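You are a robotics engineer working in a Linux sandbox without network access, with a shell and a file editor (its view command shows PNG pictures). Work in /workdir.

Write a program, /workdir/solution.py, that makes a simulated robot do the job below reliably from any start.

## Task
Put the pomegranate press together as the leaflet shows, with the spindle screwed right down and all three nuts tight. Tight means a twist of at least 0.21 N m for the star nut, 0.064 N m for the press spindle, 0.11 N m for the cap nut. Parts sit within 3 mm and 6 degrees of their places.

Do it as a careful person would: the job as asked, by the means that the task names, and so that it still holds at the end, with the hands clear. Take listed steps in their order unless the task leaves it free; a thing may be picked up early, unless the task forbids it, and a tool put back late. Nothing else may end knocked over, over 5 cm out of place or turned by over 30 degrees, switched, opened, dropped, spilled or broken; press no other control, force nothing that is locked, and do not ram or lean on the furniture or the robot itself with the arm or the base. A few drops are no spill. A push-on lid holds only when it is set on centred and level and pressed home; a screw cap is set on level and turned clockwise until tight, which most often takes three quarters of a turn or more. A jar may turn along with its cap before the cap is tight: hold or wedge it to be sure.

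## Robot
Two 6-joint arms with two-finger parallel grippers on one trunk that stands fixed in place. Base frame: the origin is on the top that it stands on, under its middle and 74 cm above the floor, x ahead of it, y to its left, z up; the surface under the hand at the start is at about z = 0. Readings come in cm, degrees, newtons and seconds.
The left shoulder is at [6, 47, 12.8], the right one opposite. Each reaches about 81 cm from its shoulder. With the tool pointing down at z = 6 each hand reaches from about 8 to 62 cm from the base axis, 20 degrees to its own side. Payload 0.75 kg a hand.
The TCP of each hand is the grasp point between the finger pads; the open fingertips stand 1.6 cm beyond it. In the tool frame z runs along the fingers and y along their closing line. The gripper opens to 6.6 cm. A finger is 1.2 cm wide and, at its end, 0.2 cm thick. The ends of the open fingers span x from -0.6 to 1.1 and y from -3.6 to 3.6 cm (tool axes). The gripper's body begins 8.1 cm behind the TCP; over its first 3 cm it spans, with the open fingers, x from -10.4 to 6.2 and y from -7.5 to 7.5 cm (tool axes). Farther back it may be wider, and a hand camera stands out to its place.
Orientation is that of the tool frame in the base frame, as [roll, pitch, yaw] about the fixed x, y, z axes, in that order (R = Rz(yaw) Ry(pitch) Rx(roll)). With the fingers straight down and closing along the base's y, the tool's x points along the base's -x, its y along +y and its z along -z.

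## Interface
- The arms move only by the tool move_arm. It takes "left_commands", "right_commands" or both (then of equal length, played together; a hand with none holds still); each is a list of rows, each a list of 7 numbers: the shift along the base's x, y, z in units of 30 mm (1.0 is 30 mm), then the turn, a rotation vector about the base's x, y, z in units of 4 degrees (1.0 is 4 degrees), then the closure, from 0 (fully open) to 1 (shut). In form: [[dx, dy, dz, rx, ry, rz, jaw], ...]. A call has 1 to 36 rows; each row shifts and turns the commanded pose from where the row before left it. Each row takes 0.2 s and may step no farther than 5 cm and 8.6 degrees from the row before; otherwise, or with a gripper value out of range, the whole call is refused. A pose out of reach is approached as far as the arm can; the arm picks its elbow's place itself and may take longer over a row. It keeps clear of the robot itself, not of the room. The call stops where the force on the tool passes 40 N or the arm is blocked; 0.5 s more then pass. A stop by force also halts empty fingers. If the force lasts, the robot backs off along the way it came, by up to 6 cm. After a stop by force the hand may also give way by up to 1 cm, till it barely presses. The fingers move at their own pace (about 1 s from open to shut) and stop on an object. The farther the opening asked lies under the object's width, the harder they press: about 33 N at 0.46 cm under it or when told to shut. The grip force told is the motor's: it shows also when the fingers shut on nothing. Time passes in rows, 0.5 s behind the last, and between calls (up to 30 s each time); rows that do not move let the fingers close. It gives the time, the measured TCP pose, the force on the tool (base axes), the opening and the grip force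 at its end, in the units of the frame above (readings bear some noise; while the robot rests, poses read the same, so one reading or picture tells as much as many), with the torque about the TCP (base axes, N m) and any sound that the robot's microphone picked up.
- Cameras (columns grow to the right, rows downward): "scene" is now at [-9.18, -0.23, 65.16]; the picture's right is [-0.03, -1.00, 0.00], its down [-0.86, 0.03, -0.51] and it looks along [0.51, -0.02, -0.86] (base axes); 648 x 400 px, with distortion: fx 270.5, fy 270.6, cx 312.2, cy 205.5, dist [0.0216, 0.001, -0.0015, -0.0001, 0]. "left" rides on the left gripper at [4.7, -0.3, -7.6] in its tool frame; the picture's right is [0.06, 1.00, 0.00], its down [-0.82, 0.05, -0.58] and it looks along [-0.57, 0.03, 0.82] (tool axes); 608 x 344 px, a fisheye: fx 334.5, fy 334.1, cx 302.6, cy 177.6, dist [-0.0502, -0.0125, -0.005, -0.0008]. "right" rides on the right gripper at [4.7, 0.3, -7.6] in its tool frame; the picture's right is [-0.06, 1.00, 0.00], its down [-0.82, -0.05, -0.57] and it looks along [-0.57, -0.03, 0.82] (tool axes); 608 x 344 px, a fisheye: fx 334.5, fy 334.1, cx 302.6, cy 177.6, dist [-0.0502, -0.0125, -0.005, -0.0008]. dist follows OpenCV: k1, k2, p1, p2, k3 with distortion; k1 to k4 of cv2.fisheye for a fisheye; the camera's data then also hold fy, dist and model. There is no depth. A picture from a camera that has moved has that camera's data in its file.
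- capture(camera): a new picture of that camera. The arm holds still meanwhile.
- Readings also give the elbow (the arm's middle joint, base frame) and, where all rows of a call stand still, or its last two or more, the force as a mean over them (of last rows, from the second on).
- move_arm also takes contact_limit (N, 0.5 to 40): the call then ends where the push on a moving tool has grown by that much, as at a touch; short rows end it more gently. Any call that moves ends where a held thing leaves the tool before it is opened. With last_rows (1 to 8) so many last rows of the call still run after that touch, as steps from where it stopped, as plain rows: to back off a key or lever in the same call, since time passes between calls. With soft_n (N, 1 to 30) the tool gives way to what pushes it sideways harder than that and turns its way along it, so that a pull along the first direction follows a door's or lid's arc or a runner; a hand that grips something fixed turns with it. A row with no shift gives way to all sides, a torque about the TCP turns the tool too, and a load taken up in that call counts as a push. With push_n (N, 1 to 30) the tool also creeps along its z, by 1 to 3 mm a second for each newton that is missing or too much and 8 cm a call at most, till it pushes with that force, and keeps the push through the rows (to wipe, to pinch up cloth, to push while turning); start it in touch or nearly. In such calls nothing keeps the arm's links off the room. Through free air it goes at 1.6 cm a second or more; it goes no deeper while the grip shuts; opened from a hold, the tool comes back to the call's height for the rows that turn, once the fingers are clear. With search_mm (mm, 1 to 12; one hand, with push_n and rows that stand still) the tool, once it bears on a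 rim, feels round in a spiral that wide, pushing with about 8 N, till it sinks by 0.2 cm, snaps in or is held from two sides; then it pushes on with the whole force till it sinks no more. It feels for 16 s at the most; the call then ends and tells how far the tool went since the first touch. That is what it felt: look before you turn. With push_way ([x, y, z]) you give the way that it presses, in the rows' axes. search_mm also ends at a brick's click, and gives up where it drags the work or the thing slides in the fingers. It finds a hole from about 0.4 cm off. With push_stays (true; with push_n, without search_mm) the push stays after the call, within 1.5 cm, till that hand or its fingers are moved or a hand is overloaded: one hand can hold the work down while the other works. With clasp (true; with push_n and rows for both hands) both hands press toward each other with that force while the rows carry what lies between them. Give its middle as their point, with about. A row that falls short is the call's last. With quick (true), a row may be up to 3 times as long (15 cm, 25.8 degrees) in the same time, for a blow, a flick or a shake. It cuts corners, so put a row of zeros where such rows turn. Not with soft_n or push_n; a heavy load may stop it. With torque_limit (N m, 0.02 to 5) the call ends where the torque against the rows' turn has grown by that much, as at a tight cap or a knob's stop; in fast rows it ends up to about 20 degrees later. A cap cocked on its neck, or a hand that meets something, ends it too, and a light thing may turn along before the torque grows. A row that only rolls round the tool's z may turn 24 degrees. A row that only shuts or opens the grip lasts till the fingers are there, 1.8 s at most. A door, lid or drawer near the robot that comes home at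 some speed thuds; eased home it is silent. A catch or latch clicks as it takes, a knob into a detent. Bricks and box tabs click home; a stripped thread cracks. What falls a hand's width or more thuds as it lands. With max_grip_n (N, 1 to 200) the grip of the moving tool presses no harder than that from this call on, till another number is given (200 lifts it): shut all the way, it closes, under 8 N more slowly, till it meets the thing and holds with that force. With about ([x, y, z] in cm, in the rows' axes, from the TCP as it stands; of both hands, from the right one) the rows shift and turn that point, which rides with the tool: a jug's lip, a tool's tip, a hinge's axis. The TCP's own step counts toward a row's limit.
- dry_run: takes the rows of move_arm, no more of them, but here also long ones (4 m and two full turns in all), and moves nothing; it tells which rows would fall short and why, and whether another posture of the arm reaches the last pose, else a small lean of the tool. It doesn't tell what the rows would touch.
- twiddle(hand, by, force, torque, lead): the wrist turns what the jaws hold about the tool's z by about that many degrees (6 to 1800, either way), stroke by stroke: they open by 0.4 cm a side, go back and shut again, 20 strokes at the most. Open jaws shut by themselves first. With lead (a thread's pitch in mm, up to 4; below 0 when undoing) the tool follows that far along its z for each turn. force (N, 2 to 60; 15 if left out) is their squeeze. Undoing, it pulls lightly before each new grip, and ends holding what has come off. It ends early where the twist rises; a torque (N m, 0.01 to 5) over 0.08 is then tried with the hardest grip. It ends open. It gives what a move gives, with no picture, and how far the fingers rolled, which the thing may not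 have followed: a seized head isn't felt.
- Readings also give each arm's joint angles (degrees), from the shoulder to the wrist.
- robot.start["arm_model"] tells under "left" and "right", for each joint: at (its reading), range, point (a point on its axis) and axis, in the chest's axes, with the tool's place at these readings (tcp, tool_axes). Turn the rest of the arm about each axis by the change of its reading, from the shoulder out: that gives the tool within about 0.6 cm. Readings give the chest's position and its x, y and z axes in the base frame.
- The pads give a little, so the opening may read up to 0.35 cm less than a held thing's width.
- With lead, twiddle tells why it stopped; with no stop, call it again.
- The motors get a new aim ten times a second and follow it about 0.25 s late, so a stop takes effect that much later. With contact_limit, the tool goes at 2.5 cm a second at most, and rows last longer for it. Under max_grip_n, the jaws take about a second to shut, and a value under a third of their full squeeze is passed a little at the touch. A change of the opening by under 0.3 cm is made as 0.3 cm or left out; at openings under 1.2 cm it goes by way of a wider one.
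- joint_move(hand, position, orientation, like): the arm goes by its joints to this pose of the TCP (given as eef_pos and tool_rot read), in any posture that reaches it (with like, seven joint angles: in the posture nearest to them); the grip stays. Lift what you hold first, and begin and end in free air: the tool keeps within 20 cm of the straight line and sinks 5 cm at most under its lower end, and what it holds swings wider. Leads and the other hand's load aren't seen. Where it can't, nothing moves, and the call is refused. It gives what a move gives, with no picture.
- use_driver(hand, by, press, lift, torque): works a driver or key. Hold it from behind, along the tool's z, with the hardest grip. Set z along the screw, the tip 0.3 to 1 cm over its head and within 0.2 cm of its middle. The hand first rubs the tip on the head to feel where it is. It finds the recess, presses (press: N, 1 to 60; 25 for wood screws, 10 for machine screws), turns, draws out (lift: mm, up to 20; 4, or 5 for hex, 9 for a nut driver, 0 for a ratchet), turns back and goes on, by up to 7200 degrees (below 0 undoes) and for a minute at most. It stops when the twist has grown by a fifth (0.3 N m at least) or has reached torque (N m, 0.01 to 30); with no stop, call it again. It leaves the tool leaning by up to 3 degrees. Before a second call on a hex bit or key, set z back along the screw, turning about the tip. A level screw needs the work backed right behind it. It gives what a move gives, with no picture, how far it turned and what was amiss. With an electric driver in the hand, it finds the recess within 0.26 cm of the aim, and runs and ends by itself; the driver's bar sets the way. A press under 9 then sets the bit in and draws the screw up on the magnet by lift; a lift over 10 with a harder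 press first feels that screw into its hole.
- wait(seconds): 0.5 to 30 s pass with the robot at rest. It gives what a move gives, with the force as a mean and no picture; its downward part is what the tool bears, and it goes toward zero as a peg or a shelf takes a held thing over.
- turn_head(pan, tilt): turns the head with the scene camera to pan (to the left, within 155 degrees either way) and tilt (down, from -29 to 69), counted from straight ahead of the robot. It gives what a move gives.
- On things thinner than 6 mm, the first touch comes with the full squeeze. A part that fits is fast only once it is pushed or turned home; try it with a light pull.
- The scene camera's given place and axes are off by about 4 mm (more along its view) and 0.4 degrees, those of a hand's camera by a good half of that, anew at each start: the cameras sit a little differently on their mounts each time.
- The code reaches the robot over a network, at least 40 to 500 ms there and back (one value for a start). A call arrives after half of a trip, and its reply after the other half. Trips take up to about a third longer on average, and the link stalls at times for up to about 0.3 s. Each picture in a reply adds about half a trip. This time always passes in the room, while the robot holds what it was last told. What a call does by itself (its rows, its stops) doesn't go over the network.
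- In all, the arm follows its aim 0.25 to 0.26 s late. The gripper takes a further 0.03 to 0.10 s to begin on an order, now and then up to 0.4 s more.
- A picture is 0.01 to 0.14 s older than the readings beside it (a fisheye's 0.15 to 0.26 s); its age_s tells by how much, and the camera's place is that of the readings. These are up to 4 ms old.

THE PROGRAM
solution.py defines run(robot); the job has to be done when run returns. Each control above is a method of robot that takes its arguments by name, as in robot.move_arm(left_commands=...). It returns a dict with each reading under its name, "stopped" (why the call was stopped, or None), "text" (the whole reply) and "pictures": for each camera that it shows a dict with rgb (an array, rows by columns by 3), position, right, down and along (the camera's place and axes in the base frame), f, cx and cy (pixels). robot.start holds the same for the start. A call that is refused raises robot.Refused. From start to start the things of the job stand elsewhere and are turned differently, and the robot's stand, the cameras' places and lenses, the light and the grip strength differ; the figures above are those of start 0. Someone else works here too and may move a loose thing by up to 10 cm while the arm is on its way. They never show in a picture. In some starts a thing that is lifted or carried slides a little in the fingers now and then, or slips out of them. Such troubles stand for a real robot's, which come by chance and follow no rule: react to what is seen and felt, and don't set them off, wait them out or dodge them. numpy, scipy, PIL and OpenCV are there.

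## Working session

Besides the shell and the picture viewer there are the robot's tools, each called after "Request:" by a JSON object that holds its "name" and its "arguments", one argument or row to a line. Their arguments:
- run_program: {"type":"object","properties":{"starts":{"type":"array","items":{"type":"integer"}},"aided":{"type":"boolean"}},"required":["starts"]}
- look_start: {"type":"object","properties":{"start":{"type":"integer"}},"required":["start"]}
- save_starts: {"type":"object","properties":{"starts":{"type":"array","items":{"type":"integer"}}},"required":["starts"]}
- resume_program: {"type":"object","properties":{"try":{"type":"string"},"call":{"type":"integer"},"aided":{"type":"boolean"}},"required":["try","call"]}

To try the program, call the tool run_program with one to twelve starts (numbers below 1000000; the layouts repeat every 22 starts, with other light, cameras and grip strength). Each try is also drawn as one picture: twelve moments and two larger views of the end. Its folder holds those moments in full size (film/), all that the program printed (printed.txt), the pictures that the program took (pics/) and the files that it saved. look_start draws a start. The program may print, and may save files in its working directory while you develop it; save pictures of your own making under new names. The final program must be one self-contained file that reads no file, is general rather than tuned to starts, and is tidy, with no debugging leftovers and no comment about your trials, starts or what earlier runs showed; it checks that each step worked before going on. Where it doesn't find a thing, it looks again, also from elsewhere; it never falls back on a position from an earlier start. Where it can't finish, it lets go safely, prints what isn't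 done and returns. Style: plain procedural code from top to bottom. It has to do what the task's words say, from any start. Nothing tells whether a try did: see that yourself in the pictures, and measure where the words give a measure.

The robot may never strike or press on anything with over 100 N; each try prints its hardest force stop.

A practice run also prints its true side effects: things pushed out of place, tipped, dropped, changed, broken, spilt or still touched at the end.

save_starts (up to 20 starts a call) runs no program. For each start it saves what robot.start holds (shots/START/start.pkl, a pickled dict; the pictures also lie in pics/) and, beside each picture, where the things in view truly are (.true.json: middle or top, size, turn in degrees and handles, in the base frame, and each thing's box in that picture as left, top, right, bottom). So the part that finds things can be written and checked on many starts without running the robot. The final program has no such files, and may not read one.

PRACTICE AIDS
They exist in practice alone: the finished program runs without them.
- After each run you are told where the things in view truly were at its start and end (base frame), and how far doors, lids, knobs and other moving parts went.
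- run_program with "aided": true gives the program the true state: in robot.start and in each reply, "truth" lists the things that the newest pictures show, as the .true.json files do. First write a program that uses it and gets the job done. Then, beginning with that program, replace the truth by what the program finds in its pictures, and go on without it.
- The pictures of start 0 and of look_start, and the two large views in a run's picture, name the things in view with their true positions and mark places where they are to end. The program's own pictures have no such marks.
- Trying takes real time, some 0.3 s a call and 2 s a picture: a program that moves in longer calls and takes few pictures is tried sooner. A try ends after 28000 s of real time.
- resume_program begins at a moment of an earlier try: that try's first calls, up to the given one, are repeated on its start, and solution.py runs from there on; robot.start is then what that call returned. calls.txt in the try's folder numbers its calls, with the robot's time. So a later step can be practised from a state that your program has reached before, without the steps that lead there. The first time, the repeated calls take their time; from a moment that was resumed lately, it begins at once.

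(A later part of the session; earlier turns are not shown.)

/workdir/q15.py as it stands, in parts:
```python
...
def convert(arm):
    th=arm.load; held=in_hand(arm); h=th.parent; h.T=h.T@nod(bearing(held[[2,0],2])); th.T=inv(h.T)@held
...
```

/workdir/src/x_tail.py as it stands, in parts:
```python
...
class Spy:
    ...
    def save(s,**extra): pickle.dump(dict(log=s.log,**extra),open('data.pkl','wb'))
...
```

```bash
cd /workdir; cat src/k_put.py
```

```text
from j_take import *
# ---------------------------------------------------------------- putting parts on

GOOD_MATCH, POOR_MATCH = 0.3, 0.15
WITH_PLAY = ("cup", "catcher", "disc", "basket", "plunger")
HIDES_BASE = ("pan", "bar", "spindle")
HELD_TURNS = {"pan": (0, -3.5, 3.5), "basket": (0, -3.5, 3.5), "grip": (0, -7, 7, 15), "spindle": (0, -22, 22, 45)}
EASILY_TIPPED = ("pan", "plunger", "washer", "star", "spindle")
WIDER_SWINGS = (0.22, 0.33, 0.45)
AIMS = [(0, 0, 0), (0, 0, 0)] + [(*xy, 0.8 * (-1) ** k) for k, xy in enumerate(circle(0.19, 6)[[0, 3, 2, 5, 4, 1]])]


def measure_held(arm, view, touched=False, solids=()):
    """Fits the held part to a picture. It may sit as before, or have drooped, slid or swung between the pads."""
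    thing, hold, solids = arm.load, arm.load.parent, list(solids)
    start, found, thin, flips = hold.T, [], thing.spec.width < 1, touched and thing.kind == "washer"
    spread = np.array((0.15, 0.12, 0.2, 2, 3, 5) if thin else (0.12, 0.08, 0.2, 1, 3 if flips else 0.7, 20))
    turns, top = HELD_TURNS.get(thing.kind, (0,)), apply(thing.T, thing.shape.corners)[:, 2].max()

    def weigh(weight, T, turns):
        for turn, (reaches, leeway) in itertools.product(turns, (((2, 2), 0.15), ((6, 3, 2), 0.5))):
            hold.prior, hold.T, hold.sigma = T @ spin(turn), T @ spin(turn), spread * leeway
            fit([(view, [thing], solids)], reaches)
            match = agreement(view, [thing], solids)
            found.append((match * weight * np.exp(-norm(as_six(inv(T) @ hold.T) / spread) ** 2 / 16), match, hold.T))

    droops = np.array([2.5, 5] * thin) * -np.sign(thing.T[1, 3])
    nods = range(-60, 61, 10) if flips else (4, -4, 9, -9, 15, -15) * (thin or touched)
    guesses = [(1, start)] + [(0.95, start @ pose(R=rot((droop, 0, 0)))) for droop in droops]
    guesses += [(0.8, start @ pose(UP * slid)) for slid in (-0.3, -0.6, -0.9, 0.3, 0.6, 0.9)]
    guesses += [(0.7 if flips else 0.75, start @ nod(swing)) for swing in nods]
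    guesses += [(0.7, start @ pose(-UP * slid)) for slid in np.arange(1.2, min(top + 1.1, 2.5), 0.3)]
    for weight, T in guesses:
        weigh(weight, T, turns)
        if best_of(found)[1] > 0.85 * max(thing.held_match, GOOD_MATCH) and not flips:
            break
    for swing in (0, -12, 12, -25, 25):
        if best_of(found)[1] < 0.24:
            hold.prior, hold.T, hold.sigma = start @ nod(swing), start @ nod(swing), np.array((0.4, 0.1, 0.4, 3, 3, 8))
            match = search(view, hold, [thing], solids, 1.0, turns)
            found.append((match * (0.5 if swing else 0.65), match, hold.T))
    worth, match, T = best_of(found)
    for turn in (-9, -6, -3, 3, 6, 9) * (thing.kind == "pan"):
        weigh(0.96 * worth / max(match, 0.01), T @ thing.T @ spin(turn) @ inv(thing.T), (0,))
    _, match, hold.T = best_of(found)
    hold.sigma = np.zeros(6)
    draw(view, [thing], solids, f'{thing.name} {match:.2f}')  #DBG
    print('   held', round(match, 2), len(found), as_six(inv(start) @ hold.T))  #DBG
    return match


def aim_view(view, thing):
    """For a part with one guide, the edges near that guide count most."""
    one_guide = thing is not None and not is_keyed(thing)
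    view.focus = apply(thing.holder.T, (*thing.seat[:2], thing.spec.entry)) if one_guide else None


def play_of(part):
    """By how much a part may be off its place on the base."""
    sideways = 0.12 if part.kind in WITH_PLAY else 0.05
    return sideways, sideways, 0.05, 0, 0, 0.5 * is_keyed(part)


def measure_base(job, arm, view, radius):
    """Fits the base, with the parts on it, to a picture. Where it fits badly, it may have been pushed aside."""
    base, found = job.things["base"], []
    start = flat(*base.T[:2, 3], 0, yaw_of(base.T))
    if radius < 0.3:
        tries = [(radius, (0,), 0.5, 1)]
    else:
        tries = [(radius, range(-6, 7, 3), 3, 1), (3.0, range(-18, 19, 3), 6, 0.85)]
    aim_view(view, arm.load)
    for reach, turns, turn, weight in tries:
        parts = [frame(part.T, play_of(part), base, part.shape) for part in with_parts(job, base)[1:]]
        base.prior = base.T = start
        base.sigma = np.array([reach, reach, 0.12, 0.25, 0.25, turn])
        match = search(view, base, [base] + parts, [arm.load] if arm.load else [], reach, turns)
        found.append((match * weight * (weight == 1 or match > GOOD_MATCH), match, base.T))
        if match > GOOD_MATCH or tilt_of(world(view.camera)) < 125:
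            break
    _, match, base.T = best_of(found)
    base.sigma, view.focus = np.zeros(6), None
    return match


def lined_up(arm, aim=(0, 0, 0)):
    """The tool's pose that has the held part on its seat, with the least turn from how it is now."""
    thing = arm.load
    return thing.holder.T @ flat(*np.add(thing.seat, (*aim[:2], 0)), turn_on_seat(thing) + aim[2]) @ inv(in_hand(arm))


def height_over(arm, T):
    """How far the held part is above the place that it has with the tool at T."""
    return -miss(arm, T, in_hand(arm)[:3, 3])[2]


def wiggle(job, arm, start, end, radius, twist=0.0):
    """Goes from one pose to another close by while the wrist swings the held part round in a rosette."""
    point, t = in_hand(arm)[:3, 3], np.linspace(0, 1, 64 if radius > 0.2 else 18 if arm.load.kind == "pan" else 32)
    swing, angle = radius * np.sin(np.pi * t) ** 0.7, 0.74 * np.arange(len(t))
    offsets = np.c_[swing * np.cos(angle), swing * np.sin(angle), twist * np.sin(4 * np.pi * t)]
    J = np.array([-miss(arm, hand_pose(arm), point, arm.q + 0.1 * np.eye(6)[j])[[0, 1, 5]] for j in (3, 4, 5)]).T / 0.1
    path = arm.q + np.linspace(fine_step(arm, start, point), fine_step(arm, end, point), len(t))
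    path[:, 3:] += np.clip(np.linalg.solve(J, offsets.T).T, -20, 20)
    follow(job, arm, list(path), free=False)


def lower(job, arm, T, height, swings, enough=0.0):
    """Lowers the held part to a height over its place, swinging it where it catches. False if it stays caught.

    After a swing, the height called enough will do as well."""
    for radius in swings:
        if radius:
            twist = 7 * radius * (arm.load.kind in ("pan", "bar", "grip"))
            wiggle(job, arm, raised(T, height_over(arm, T) - 0.05), raised(T, height), radius, twist)
        else:
            slide(job, arm, raised(T, height), 0.4, free=False)
        print('   down', round(height, 2), radius, round(height_over(arm, T), 2), miss(arm, T, in_hand(arm)[:3, 3])[:2], job.reply[arm.side + '_force'])  #DBG
        if height_over(arm, T) < max(enough * (radius > 0), max(height, -0.05) + (0.33 if 0 < radius < 0.2 else 0.45)):
            return True
    return False


def carry_over(job, arm, wrist=None):
    """Brings the held part over its seat, if asked with the wrist's roll near some angle."""
    thing = arm.load
    choices = [(score - (0 if wrist is None else abs(motor_angles(arm, T)[5] - wrist) / 60), T)
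               for score, T in seat_choices(job, arm, thing, inv(in_hand(arm))) if score > -0.2]
    room = surroundings(job, arm)
    for _, T in sorted(choices, key=lambda choice: -choice[0])[:6]:
        if plan(arm, room, raised(T, thing.hover), 0.9):
            return travel(job, arm, raised(T, thing.hover))
    raise Trouble(f"the {thing.name} can't be brought to its place")


def look_past_load(job, arm, view):
    """A picture from a little aside, where more of the base and its parts show beside the held part."""
    here, room = hand_pose(arm), surroundings(job, arm)
    bodies = [job.things["bar"]] * 3 * job.things["bar"].done + with_parts(job, arm.load.holder)
    bodies = [body for body in bodies if body.kind not in WITH_PLAY]
    choices = []
    for shift in lattice((-12, 12), (-12, 12), (-6 * arm.load.lying, 0), 3):
        if ease(arm, room, [shifted(here, shift)]) > 1.8:
            moved = [frame(shifted(world(body), -shift), shape=body.shape) for body in bodies]
            shown = sum(len(visible_edges(view, body, [arm.load]).index) for body in moved)
            choices.append((np.log(shown + 20) - 0.025 * norm(shift), shifted(here, shift)))
    if choices:
        approach(job, arm, best_of(choices)[1])
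    return hand_view(job, arm)


def line_up(job, arm, aim, touched):
    """Brings the held part just over its guide, off by the aim (x, y, turn). Gives the tool's pose at the seat."""
    thing = arm.load
    view = hand_view(job, arm)
    if measure_held(arm, view, touched) < POOR_MATCH or tilt_of(world(thing)) > 28:
        raise Trouble(f"the {thing.name} does not sit in the fingers as it should")
    base = 0 if thing.kind in HIDES_BASE else measure_base(job, arm, view, 0.8)
    if height_over(arm, lined_up(arm)) < thing.depth + 0.5:
        rise(job, arm, thing.hover - height_over(arm, lined_up(arm)))
    for _ in range(2):
        if base < 0.2:
            view = look_past_load(job, arm, view)
            base = measure_base(job, arm, view, 0.8)
    print('  line up', round(base, 2), as_six(thing.parent.T))  #DBG
    if base < 0.2:
        raise Trouble(f"the place of the {thing.name} is not seen as it should be")
    if norm(miss(arm, lined_up(arm))[:2]) > 1:
        approach(job, arm, raised(lined_up(arm), thing.hover))
    slide(job, arm, raised(lined_up(arm), thing.depth + 0.6), 0.5)
    view = hand_view(job, arm)
    thing.held_match = measure_held(arm, view)
    if not is_keyed(thing):
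        measure_base(job, arm, view, 0.25)
    debug_truth(job, arm)  #DBG
    T = lined_up(arm, aim)
    settle(job, arm, raised(T, thing.depth + 0.3), in_hand(arm)[:3, 3])
    return T


def stages(thing, down_to):
    """Heights over the seat by which the part is lowered, each with the swing that eases it past an edge there."""
    last, steps = down_to - (0.12 if thing.kind in WITH_PLAY else 0.3), [(thing.depth - 0.7, 0.13)]
    if thing.spec.entry == ROD_TOP:
        steps += [(THREAD_END + 0.3 - thing.seat[2], 0), (THREAD_END - 0.6 - thing.seat[2], 0.16)]
    steps += [(height, 0) for height in np.arange(steps[-1][0] - 1.6, last + 0.5, -1.6)]
    steps = [step for step in steps if step[0] > last + 0.05]
    return steps + [(last, 0 if steps else 0.13)]


def is_threaded(job, arm):
    """A part that has missed its guide tips or slides between the pads instead of going down."""
    thing = arm.load
    match = measure_held(arm, hand_view(job, arm), True, with_parts(job, thing.holder))
    T = inv(thing.holder.T) @ world(thing)
    ends = apply(T, [(x * is_keyed(thing), 0, 0) for x in RODS])[:, 2]
    print('   threaded', round(match, 2), ends - thing.spec.entry, round(tilt_of(T), 1), truly(job, thing))  #DBG
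    sunk = thing.spec.entry - ends.max() > (0.45 if thing.kind == "washer" else 0.25)
    level = tilt_of(T) < (5 if is_keyed(thing) else 25 if thing.kind == "washer" else 9)
    return sunk and level and match > 0.4 * thing.held_match and arm.gap > 0.8 * arm.load_gap - 0.08


def go_down(job, arm, T, down_to):
    """Lowers the part from just over its guide. False if it has missed the guide or stays caught."""
    thing = arm.load
    for count, (height, swing) in enumerate(stages(thing, down_to)):
        if count:
            wider = WIDER_SWINGS[:1] if thing.kind == "washer" else WIDER_SWINGS
        else:
            wider = () if thing.kind in EASILY_TIPPED else WIDER_SWINGS[:2]
        if not lower(job, arm, T, height, (swing, *wider), down_to + min((thing.depth - down_to) / 2, 0.8)):
            return False
        if count < 2 and thing.kind in HIDES_BASE + ("washer", "star") and not is_threaded(job, arm):
            return False
    return True


def enter(job, arm, down_to):
    """Threads the held part onto its guide and lowers it to this height over its seat. Gives the seated pose."""
    thing = arm.load
    for attempt, aim in enumerate(AIMS):
        T = line_up(job, arm, aim, attempt > 0)
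        if go_down(job, arm, T, down_to):
            return T
        rise(job, arm, thing.hover - height_over(arm, T))
    raise Trouble(f"the {thing.name} does not go into its place")


def centre_on_seat(job, arm, T):
    """Holds a part that has play on its seat just over the middle of that play."""
    point = in_hand(arm)[:3, 3]
    slide(job, arm, raised(T, min(height_over(arm, T), 0.3) + 0.2))
    view = hand_view(job, arm)
    measure_held(arm, view, solids=with_parts(job, arm.load.holder))
    measure_base(job, arm, view, 0.25)
    debug_truth(job, arm)  #DBG
    goal = shifted(T, (apply(lined_up(arm), point) - apply(T, point)) * (1, 1, 0))
    settle(job, arm, raised(goal, height_over(arm, T)), point, 0.04)
    print('   centred', miss(arm, goal, point), (goal - T)[:2, 3])  #DBG


def twist_of(job, arm):
    """The torque against turning clockwise."""
    return -float(np.dot(job.reply[arm.side + "_ft_torque"], hand_pose(arm)[:3, 2]))


def find_square(job, arm):
    """Lowers the grip onto the spindle's square and turns it there till it drops over it."""
    T = enter(job, arm, 1.5)
    slide(job, arm, raised(T, 0.6), 0.4, free=False)
    top = max(height_over(arm, T), 1.15)
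    for _ in range(27):
        if height_over(arm, T) < top - 0.3 or twist_of(job, arm) > 0.16:
            break
        before, T = T, T @ in_hand(arm) @ spin(-7) @ inv(in_hand(arm))
        wiggle(job, arm, raised(before, top - 0.6), raised(T, top - 0.7), 0.11)
        print('   keying', round(top, 2), round(height_over(arm, T), 2), round(miss(arm, T)[5], 1), round(twist_of(job, arm), 2))  #DBG
    if not lower(job, arm, lined_up(arm) @ spin(-1), -0.3, (0, *WIDER_SWINGS)):
        raise Trouble("the grip does not go over the square")
    return T


def let_go(job, arm, thing):
    set_gap(job, arm, min(thing.spec.opening, thing.spec.width + 1.4))
    rise(job, arm, 3)


def plunger_offset(job, arm, plunger):
    """How far the plunger's top face is off the press's axis, as seen from above. Zero where that is not clear."""
    base, top = plunger.holder, apply(world(plunger), PLUNGER_TOP.corners.mean(0))
    bring_camera(job, arm, top, 15, tool_pose(top, bearing(top - SHOULDER[arm.side]), -30))
    view, face = hand_view(job, arm), frame(pose(plunger.seat), (0.25, 0.25, 0.02, 0, 0, 0), base, PLUNGER_TOP)
    clear = measure_base(job, arm, view, 0.4) > GOOD_MATCH and search(view, face, [face], [], 0.45) > 0.2
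    print('  plunger off', clear, face.T[:2, 3], round(tilt_of(world(view.camera))), truly(job, plunger))  #DBG
    return base.T[:3, :2] @ face.T[:2, 3] * clear


def centre_plunger(job, arm, plunger, T, point):
    """The plunger has the basket's play as well as its own. If need be, the tool takes it again at T and shifts it."""
    T = raised(T, plunger.seat[2] + plunger.spec.grips[0][2] - apply(T, plunger.spec.pinch)[2])
    for _ in range(3):
        offset = plunger_offset(job, arm, plunger)
        if not 0.13 < norm(offset) < 0.5:
            break
        approach(job, arm, raised(T, 3))
        slide(job, arm, T, 0.5)
        settle(job, arm, T, plunger.spec.pinch, 0.04)
        close_on(job, arm, plunger, plunger.spec, plunger.spec.force)
        T = shifted(T, -offset)
        settle(job, arm, raised(T, 0.15), point, 0.04)
        let_go(job, arm, plunger)


def put_on(job, arm):
    """Puts the held part on the base and lets go of it."""
    thing = arm.load
    if thing.kind == "grip":
        carry_over(job, arm, wrist=-60)
        T = find_square(job, arm)
    else:
        carry_over(job, arm)
        T = enter(job, arm, thing.spec.slack)
    if thing.kind in WITH_PLAY:
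        centre_on_seat(job, arm, T)
    else:
        relax(job, arm)
    T, point, arm.load = hand_pose(arm), in_hand(arm)[:3, 3], None
    put_on_seat(thing)
    let_go(job, arm, thing)
    if thing.kind == "plunger":
        centre_plunger(job, arm, thing, T, point)


def shows_plunger(view, plunger, others):
    """The plunger's edges are faint, but its black is easily told from the white disc under it."""
    points = apply(world(plunger), np.c_[np.r_[circle(0.5, 8), circle(1.8, 16)], [5.8] * 8 + [0.45] * 16])
    pixels = pixels_of(view, points)
    pixels = pixels[shows(view, pixels) & unhidden(view, points, others + [plunger])]
    return len(pixels) > 3 and np.median(sample(tints(view), pixels)[:, 0]) < -0.7


def measure_seated(job, arm, thing):
    """Fits the base and a part on it to a new picture. Gives the part's match and its pose on the base."""
    view, found = hand_view(job, arm), []
    thing.parent = None
    if measure_base(job, arm, view, 0.4) > POOR_MATCH:
        for height in (0, 0.6, 1.2):
            body = frame(raised(flat(*thing.seat, yaw_of(thing.T)), height), parent=thing.holder, shape=thing.shape)
            body.name = thing.name  #DBG
            body.sigma = np.array([0.1, 0.1, 0.4, 1, 1, 0 if thing.kind in ROUND else 10])
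            others = [other for other in with_parts(job, thing.holder) if other is not thing]
            match = search(view, body, [body], others, 0.4, ANY_TURN.get(thing.kind, (0,)))
            if thing.kind == "plunger":
                match += 0.1 if shows_plunger(view, body, others) else -0.1
            found.append((match * (1 if height <= thing.spec.slack else 0.8), body.T))
    thing.parent = thing.holder
    print('  seated', *[f'{m:.2f}@{T[2, 3] - thing.seat[2]:.2f}' for m, T in found], best_of(found + [(0, thing.T)])[1][:2, 3] - thing.seat[:2], truly(job, thing))  #DBG
    return best_of(found + [(0, thing.T)])


def check_seated(job, arm, thing):
    """Makes sure, if need be from several sides, that the part is on its seat. If not, it counts as loose again."""
    looks, turn = [], yaw_of(thing.T)
    for side in (None, 0, 70, -70):
        if side is not None:
            middle = middle_of(thing.shape, world(thing))
            bring_camera(job, arm, middle, 18, tool_pose(middle, bearing(middle - SHOULDER[arm.side]) + side))
        match, T = measure_seated(job, arm, thing)
        height = T[2, 3] - thing.seat[2]
        in_place = -0.6 < height < thing.spec.slack + 0.55 and tilt_of(T) < 4
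        in_place &= norm(T[:2, 3] - thing.seat[:2]) < 0.45 and not (is_keyed(thing) and abs(wrap(yaw_of(T) - turn)) > 5)
        looks.append((match, T))
        if in_place and match > 0.23:
            thing.T = flat(*thing.seat, turn if is_keyed(thing) else yaw_of(T))
            thing.T = raised(thing.T, max(height, 0) * (thing.kind in THREADS))
            return
    match, T = best_of(looks)
    thing.T, thing.parent, thing.seen = thing.holder.T @ T, None, match > 0.22
    thing.measured, thing.fallen, thing.done = thing.seen, may_lie_askew(thing) and not thing.seen, False
    raise Trouble(f"the {thing.name} is not on its seat")


# ---------------------------------------------------------------- screwing

STROKE = 150.0
THREADS = {"star": Record(tight=0.21, height=2.15), "spindle": Record(tight=0.064, height=6.15),
           "cap": Record(tight=0.11, height=2.15)}


def upright_over(arm, thing, xy):
    """The tool's pose for turning a screwed part whose axis is at xy on the base."""
    point = (*xy, thing.seat[2] + THREADS[thing.kind].height)
    poses = [thing.holder.T @ tool_pose(point, azimuth) for azimuth in (90, -90)]
    poses = [(-abs(q[5]), T) for T in poses for q in [motor_angles(arm, T)] if within_limits(q)]
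    if not poses:
        raise Trouble(f"the {thing.name} is out of reach")
    return best_of(poses)[1]


def straddle(job, arm, thing):
    """Puts the open fingers round a screwed part, on its axis. Gives its height over its seat and the tool's pose."""
    set_gap(job, arm, thing.spec.width + 1.5)
    approach(job, arm, raised(upright_over(arm, thing, thing.seat[:2]), 3.5))
    if not arm.aim_known:
        regain_aim(job, arm)
    heights = []
    for height in (1.0, 0.0):
        match, T = measure_seated(job, arm, thing)
        trusted = match > 0.2 and norm(T[:2, 3] - thing.seat[:2]) < 0.35
        goal = raised(upright_over(arm, thing, T[:2, 3] if trusted else thing.seat[:2]), height)
        slide(job, arm, goal, 0.5)
        settle(job, arm, goal, (0, 0, 0.7), 0.05 + 0.1 * height)
        heights += [T[2, 3] - thing.seat[2]] * bool(trusted)
    relax(job, arm)
    return min(heights, default=0.0), goal


def run_down(job, arm, thing, goal):
    """Turns the part in long strokes till it meets its seat. The light grip slips there before the base can turn."""
    spec = thing.spec
    for _ in range(11):
        roll(job, arm, -STROKE - arm.q[5])
        drift = miss(arm, goal)[:3]
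        if norm(drift) > 0.3:
            settle(job, arm, shifted(hand_pose(arm), drift), tolerance=0.08)
            relax(job, arm)
            print('   drift', drift, miss(arm, goal)[:3])  #DBG
        close_on(job, arm, thing, spec, 15 / spec.width)
        free = roll(job, arm, STROKE - arm.q[5], torque_limit=0.06)
        print('   stroke', round(arm.q[5]), arm.gap, round(twist_of(job, arm), 2), job.reply[arm.side + '_force'], job.reply[arm.side + '_finger_force'])  #DBG
        set_gap(job, arm, spec.width + 1.1)
        if not free:
            break


def tighten(job, arm, thing, wanted):
    """Turns on in small steps with a hard grip, bearing down so that the base stays put. Gives the twist reached."""
    close_on(job, arm, thing, thing.spec, 200)
    follow(job, arm, [motor_angles(arm, raised(hand_pose(arm), -0.5))], free=False)
    twists, reached = [0.0, 0.0], 0.0
    for step in range(16):
        roll(job, arm, 3)
        twists.append(twist_of(job, arm))
        reached = max(reached, np.mean(twists[-3:]))
        if reached >= wanted or (step > 8 and reached < 0.08):
            break
    print('   tighten', round(reached, 2), np.array(twists[2:]), arm.gap, job.reply[arm.side + '_force'], job.reply[arm.side + '_finger_force'])  #DBG
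    relax(job, arm)
    set_gap(job, arm, thing.spec.width + 1.5)
    return reached


def screw_down(job, arm, thing):
    """Screws a part that rests on its thread right down. The twist aimed at allows for the wrist's own friction."""
    tight, twist, snug = THREADS[thing.kind].tight, 0.0, False
    for _ in range(10):
        height, goal = straddle(job, arm, thing)
        snug = snug and height < 0.4
        if snug:
            twist = tighten(job, arm, thing, tight + 0.1)
        else:
            run_down(job, arm, thing, goal)
        rise(job, arm, 3.5)
        snug = not snug or twist > 0.1
        if twist > tight + 0.075:
            thing.T = flat(*thing.seat, yaw_of(thing.T))
            measure_seated(job, arm, thing)  #DBG
            return
    raise Trouble(f"the {thing.name} does not get tight")
```

```bash
cd /workdir; python - <<'E'
from PIL import Image, ImageDraw
import glob
def sheet(run, names, out, cols=3, scale=1.0):
    ims=[Image.open(f'runs/{run}/pics/{n}.png').convert('RGB').resize((608,344)) for n in names]
    W,H=608,344
    S=Image.new('RGB',(W*cols,H*((len(ims)+cols-1)//cols)))
    for i,(im,n) in enumerate(zip(ims,names)):
        ImageDraw.Draw(im).text((5,5),n,fill=(255,255,0))
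        S.paste(im,((i%cols)*W,(i//cols)*H))
    S.save(out)
sheet('074_start1041',['128_right','130_right','141_right','150_right','153_right','157_right','161_right','168_right','170_right','173_right','180_right','182_right'],'/tmp/s1.png')
sheet('074_start1041',['186_right','192_right','197_right','210_right','211_right','213_right','217_right','219_right','222_scene','223_right','225_right','228_right'],'/tmp/s2.png')
sheet('074_start1041',['232_right','234_right','241_right','251_right','254_right','257_right','259_right','261_right','269_scene','272_right','276_right','289_right'],'/tmp/s3.png')
E
```

```text
(no output)
```

View /tmp/s1.png

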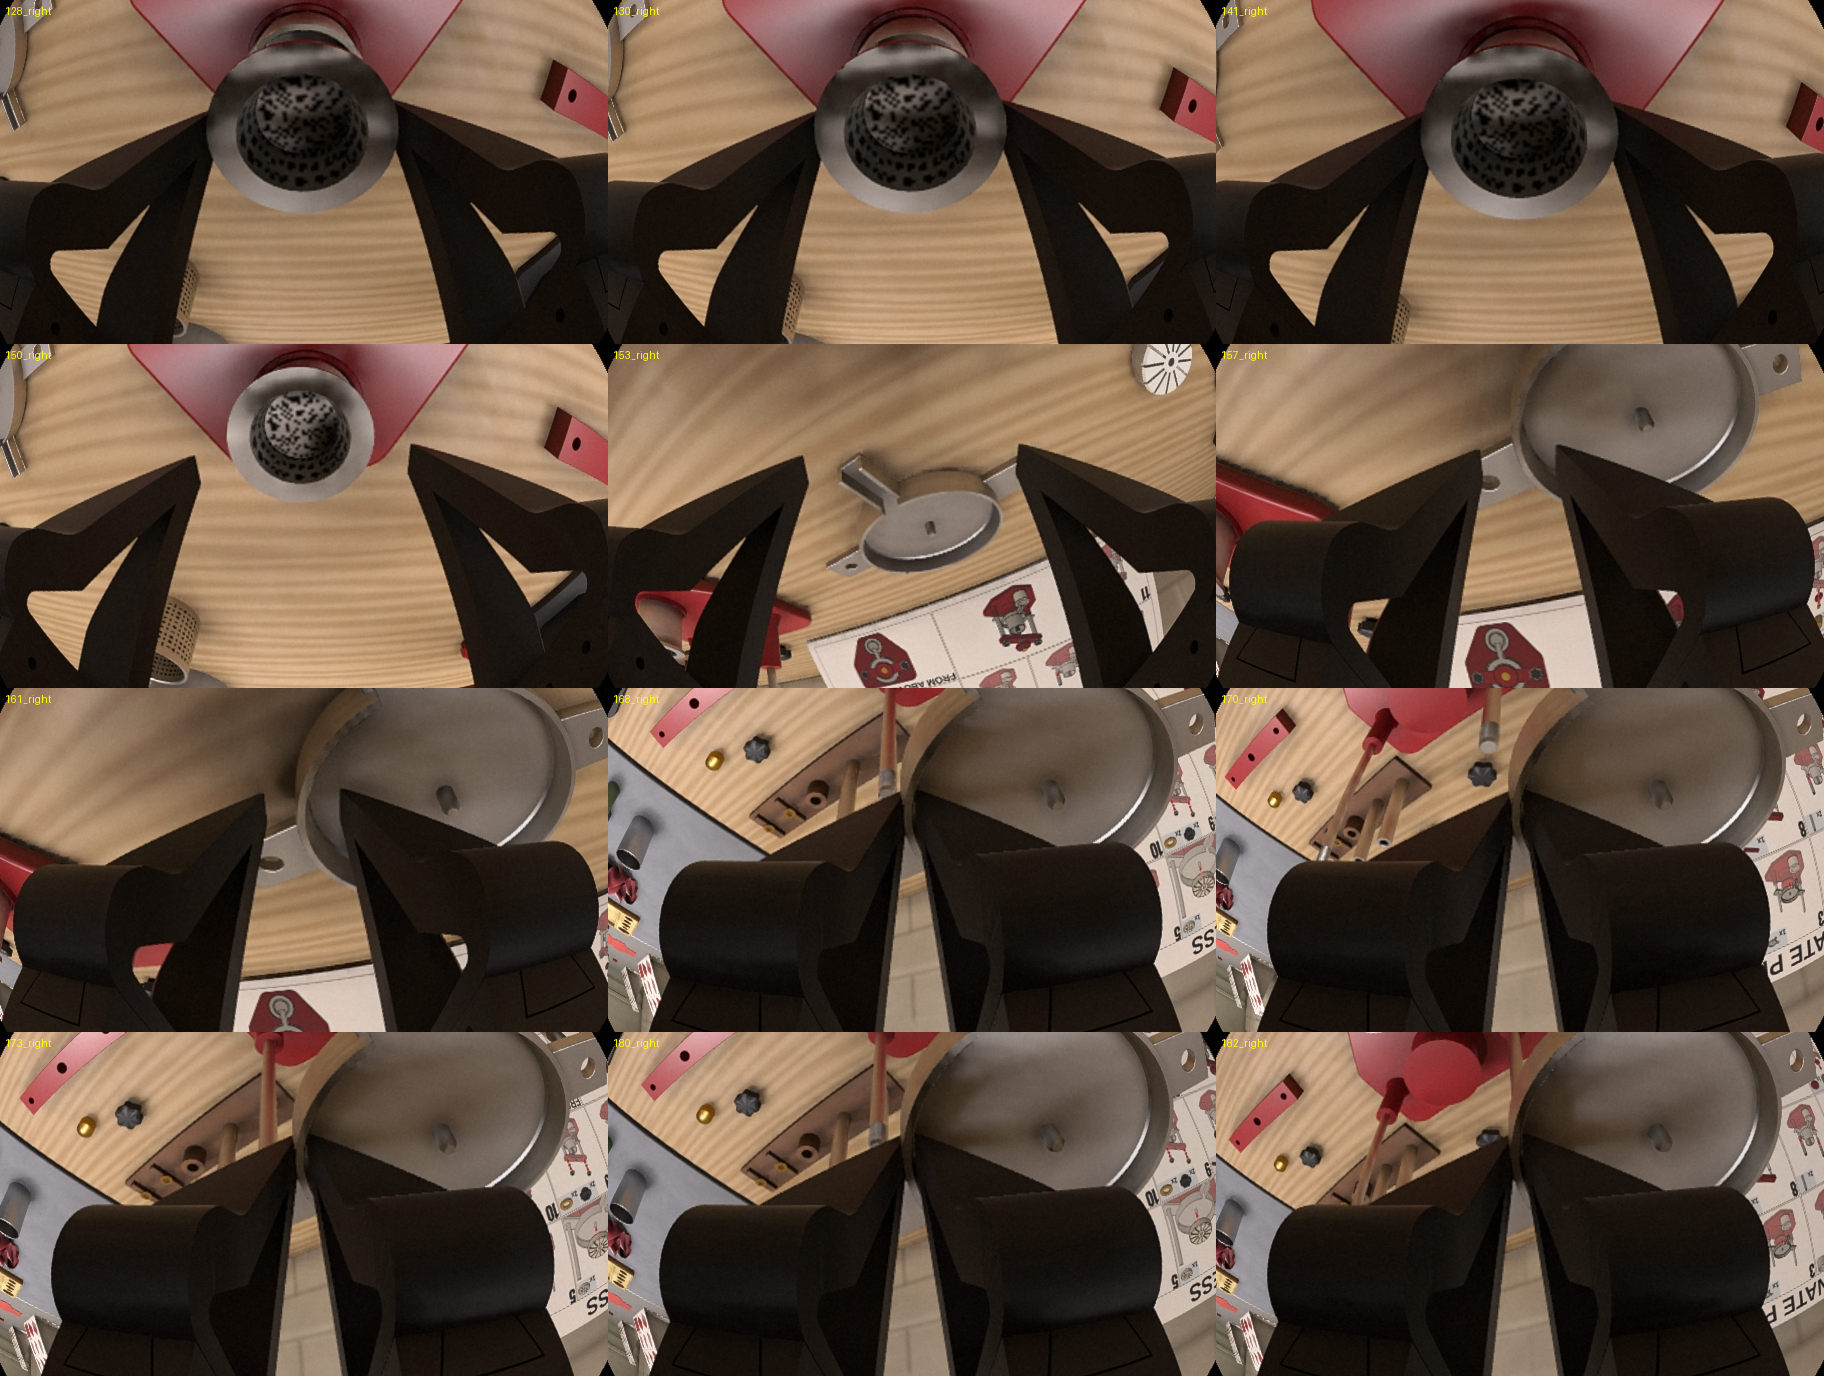

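View /tmp/s2.png

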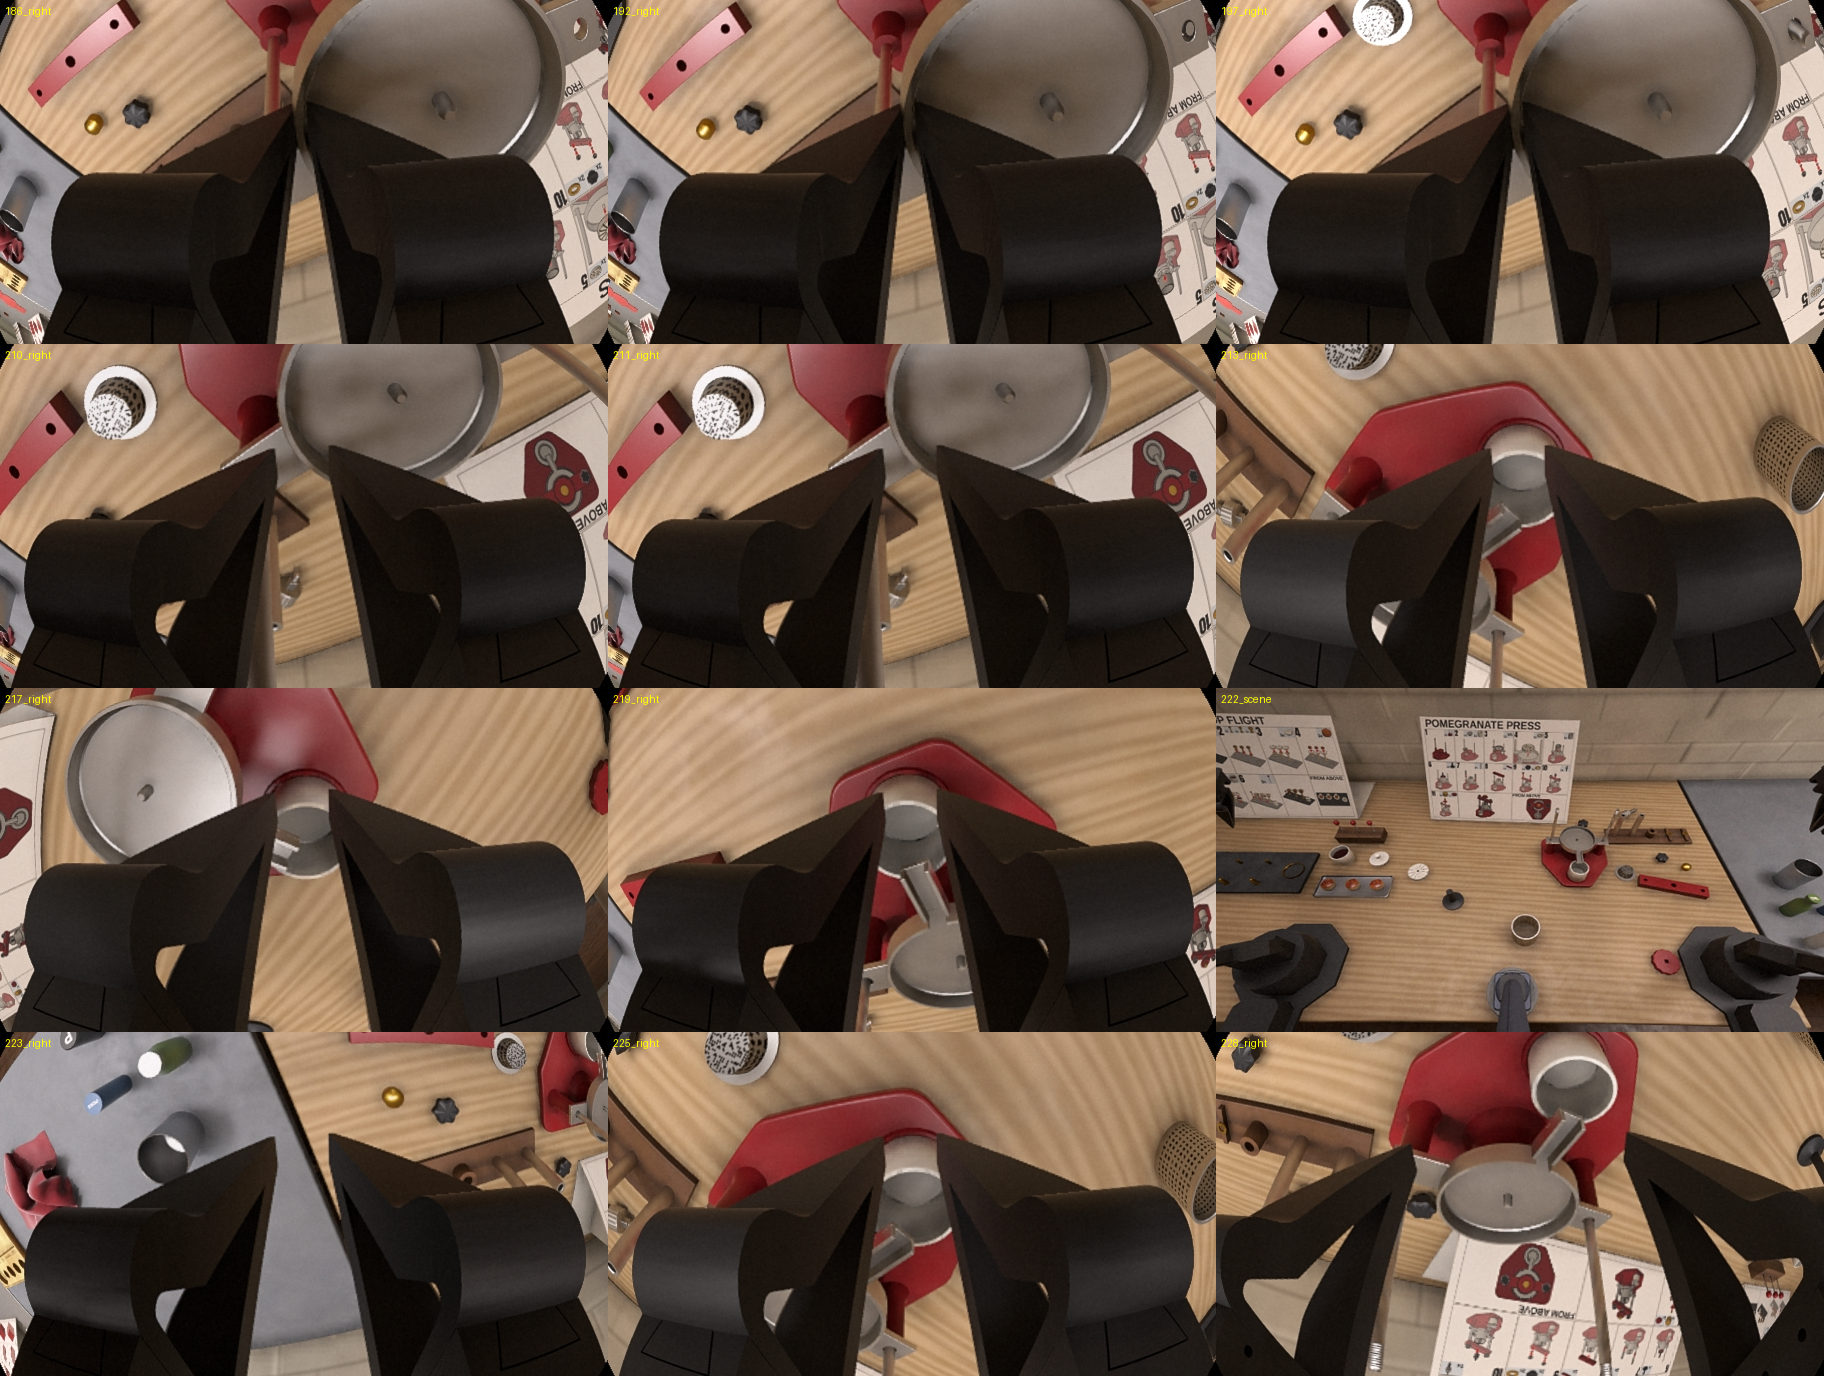

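View /tmp/s3.png

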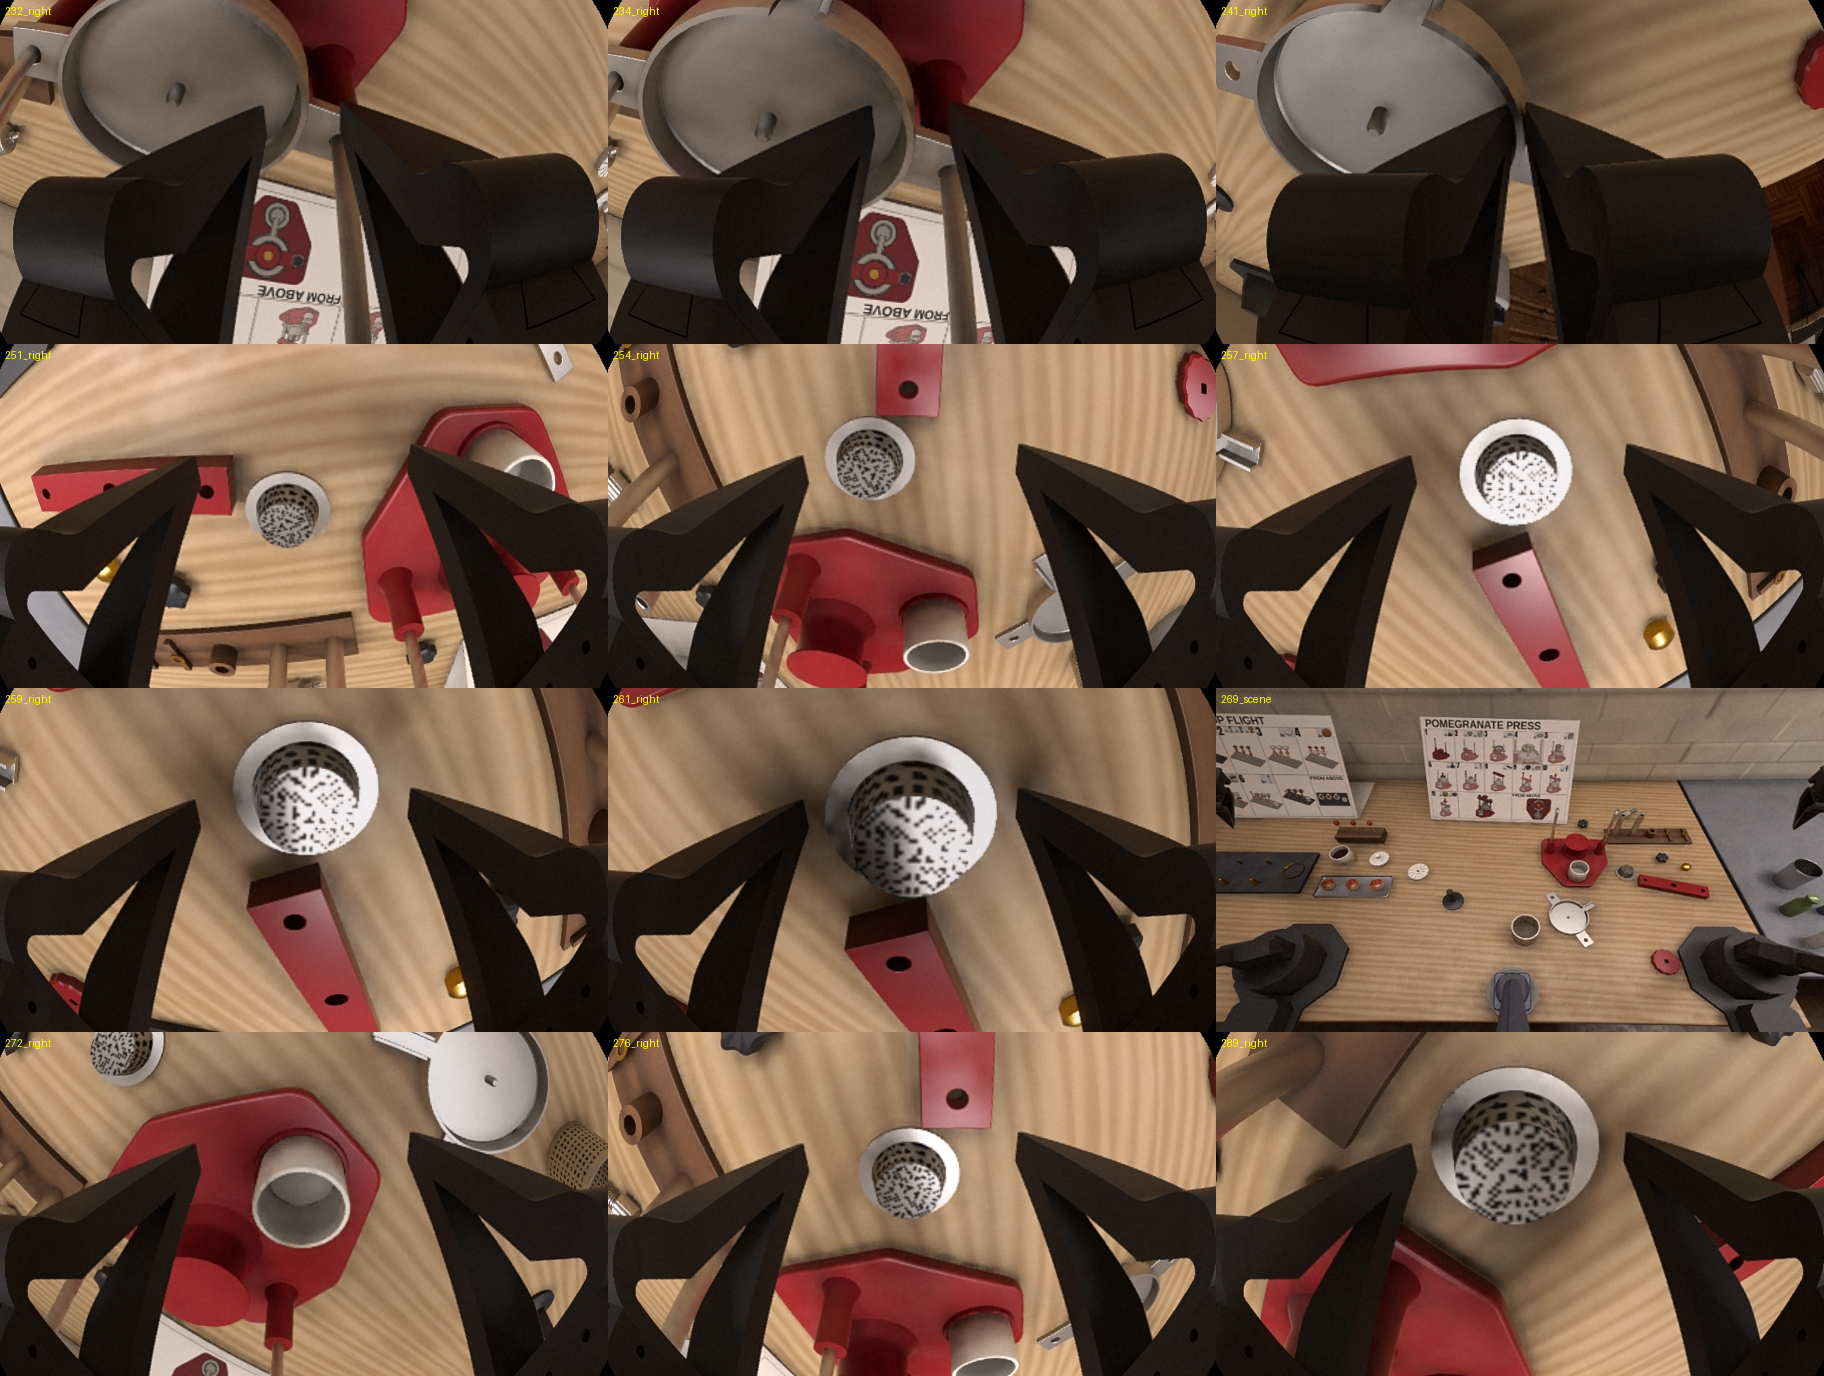

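```bash
cd /workdir; ls runs/074_start1041 runs/074_start1041/film; sed -n 145,215p runs/074_start1041/calls.txt | cut -c1-220; python - <<'E'
from PIL import Image, ImageDraw
ims=[Image.open(f'runs/074_start1041/pics/{n}_right.png').convert('RGB').resize((912,516),Image.LANCZOS) for n in ('150','153','157','182')]
S=Image.new('RGB',(1824,1032))
for i,im in enumerate(ims): S.paste(im,((i%2)*912,(i//2)*516))
S.save('/tmp/s1.png')
E
```

```text
runs/074_start1041:
calls.txt
film
film.png
pics
printed.txt
solution.py

runs/074_start1041/film:
00_0s.png
01_41s.png
02_81s.png
03_134s.png
04_188s.png
05_280s.png
06_353s.png
07_477s.png
08_604s.png
09_702s.png
10_740s.png
11_855s.png
145 349.5 s move_arm
146 351.2 s move_arm
147 352.9 s move_arm
148 357.7 s move_arm
149 360.4 s move_arm
150 360.5 s capture
151 365.4 s move_arm
152 365.5 s capture
153 369.7 s move_arm
154 372.2 s move_arm
155 372.3 s capture
156 374.2 s move_arm
157 375.9 s move_arm
158 377.5 s move_arm
159 379.2 s move_arm
160 384.0 s move_arm
161 384.2 s capture
162 386.2 s move_arm
163 394.1 s move_arm
164 401.0 s move_arm
165 401.1 s capture
166 406.2 s move_arm
167 408.4 s move_arm
168 410.7 s move_arm
169 412.9 s move_arm
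170 415.2 s move_arm
171 417.5 s move_arm
172 419.7 s move_arm
173 421.8 s move_arm
174 422.6 s move_arm
175 423.9 s move_arm
176 426.3 s move_arm
177 426.5 s capture
178 427.9 s capture
179 432.9 s move_arm
180 433.0 s capture
181 434.2 s joint_move
182 438.1 s move_arm
183 438.2 s capture
184 444.9 s move_arm
185 445.0 s capture
186 451.8 s move_arm
187 452.9 s turn_head
188 453.1 s capture
189 459.7 s capture
190 466.0 s move_arm
191 466.2 s capture
192 468.1 s move_arm
193 470.7 s move_arm
194 470.8 s capture
195 472.9 s move_arm
196 476.9 s move_arm
197 477.1 s capture
198 479.5 s move_arm
199 479.6 s capture
200 481.0 s move_arm
201 482.2 s move_arm
202 488.3 s move_arm
203 490.2 s move_arm
204 492.6 s move_arm
205 500.6 s move_arm
206 500.7 s capture
207 503.3 s move_arm
208 505.8 s move_arm
209 506.6 s move_arm
210 507.9 s move_arm
211 510.3 s move_arm
212 517.7 s move_arm
213 519.3 s move_arm
214 525.1 s move_arm
215 525.2 s capture
```

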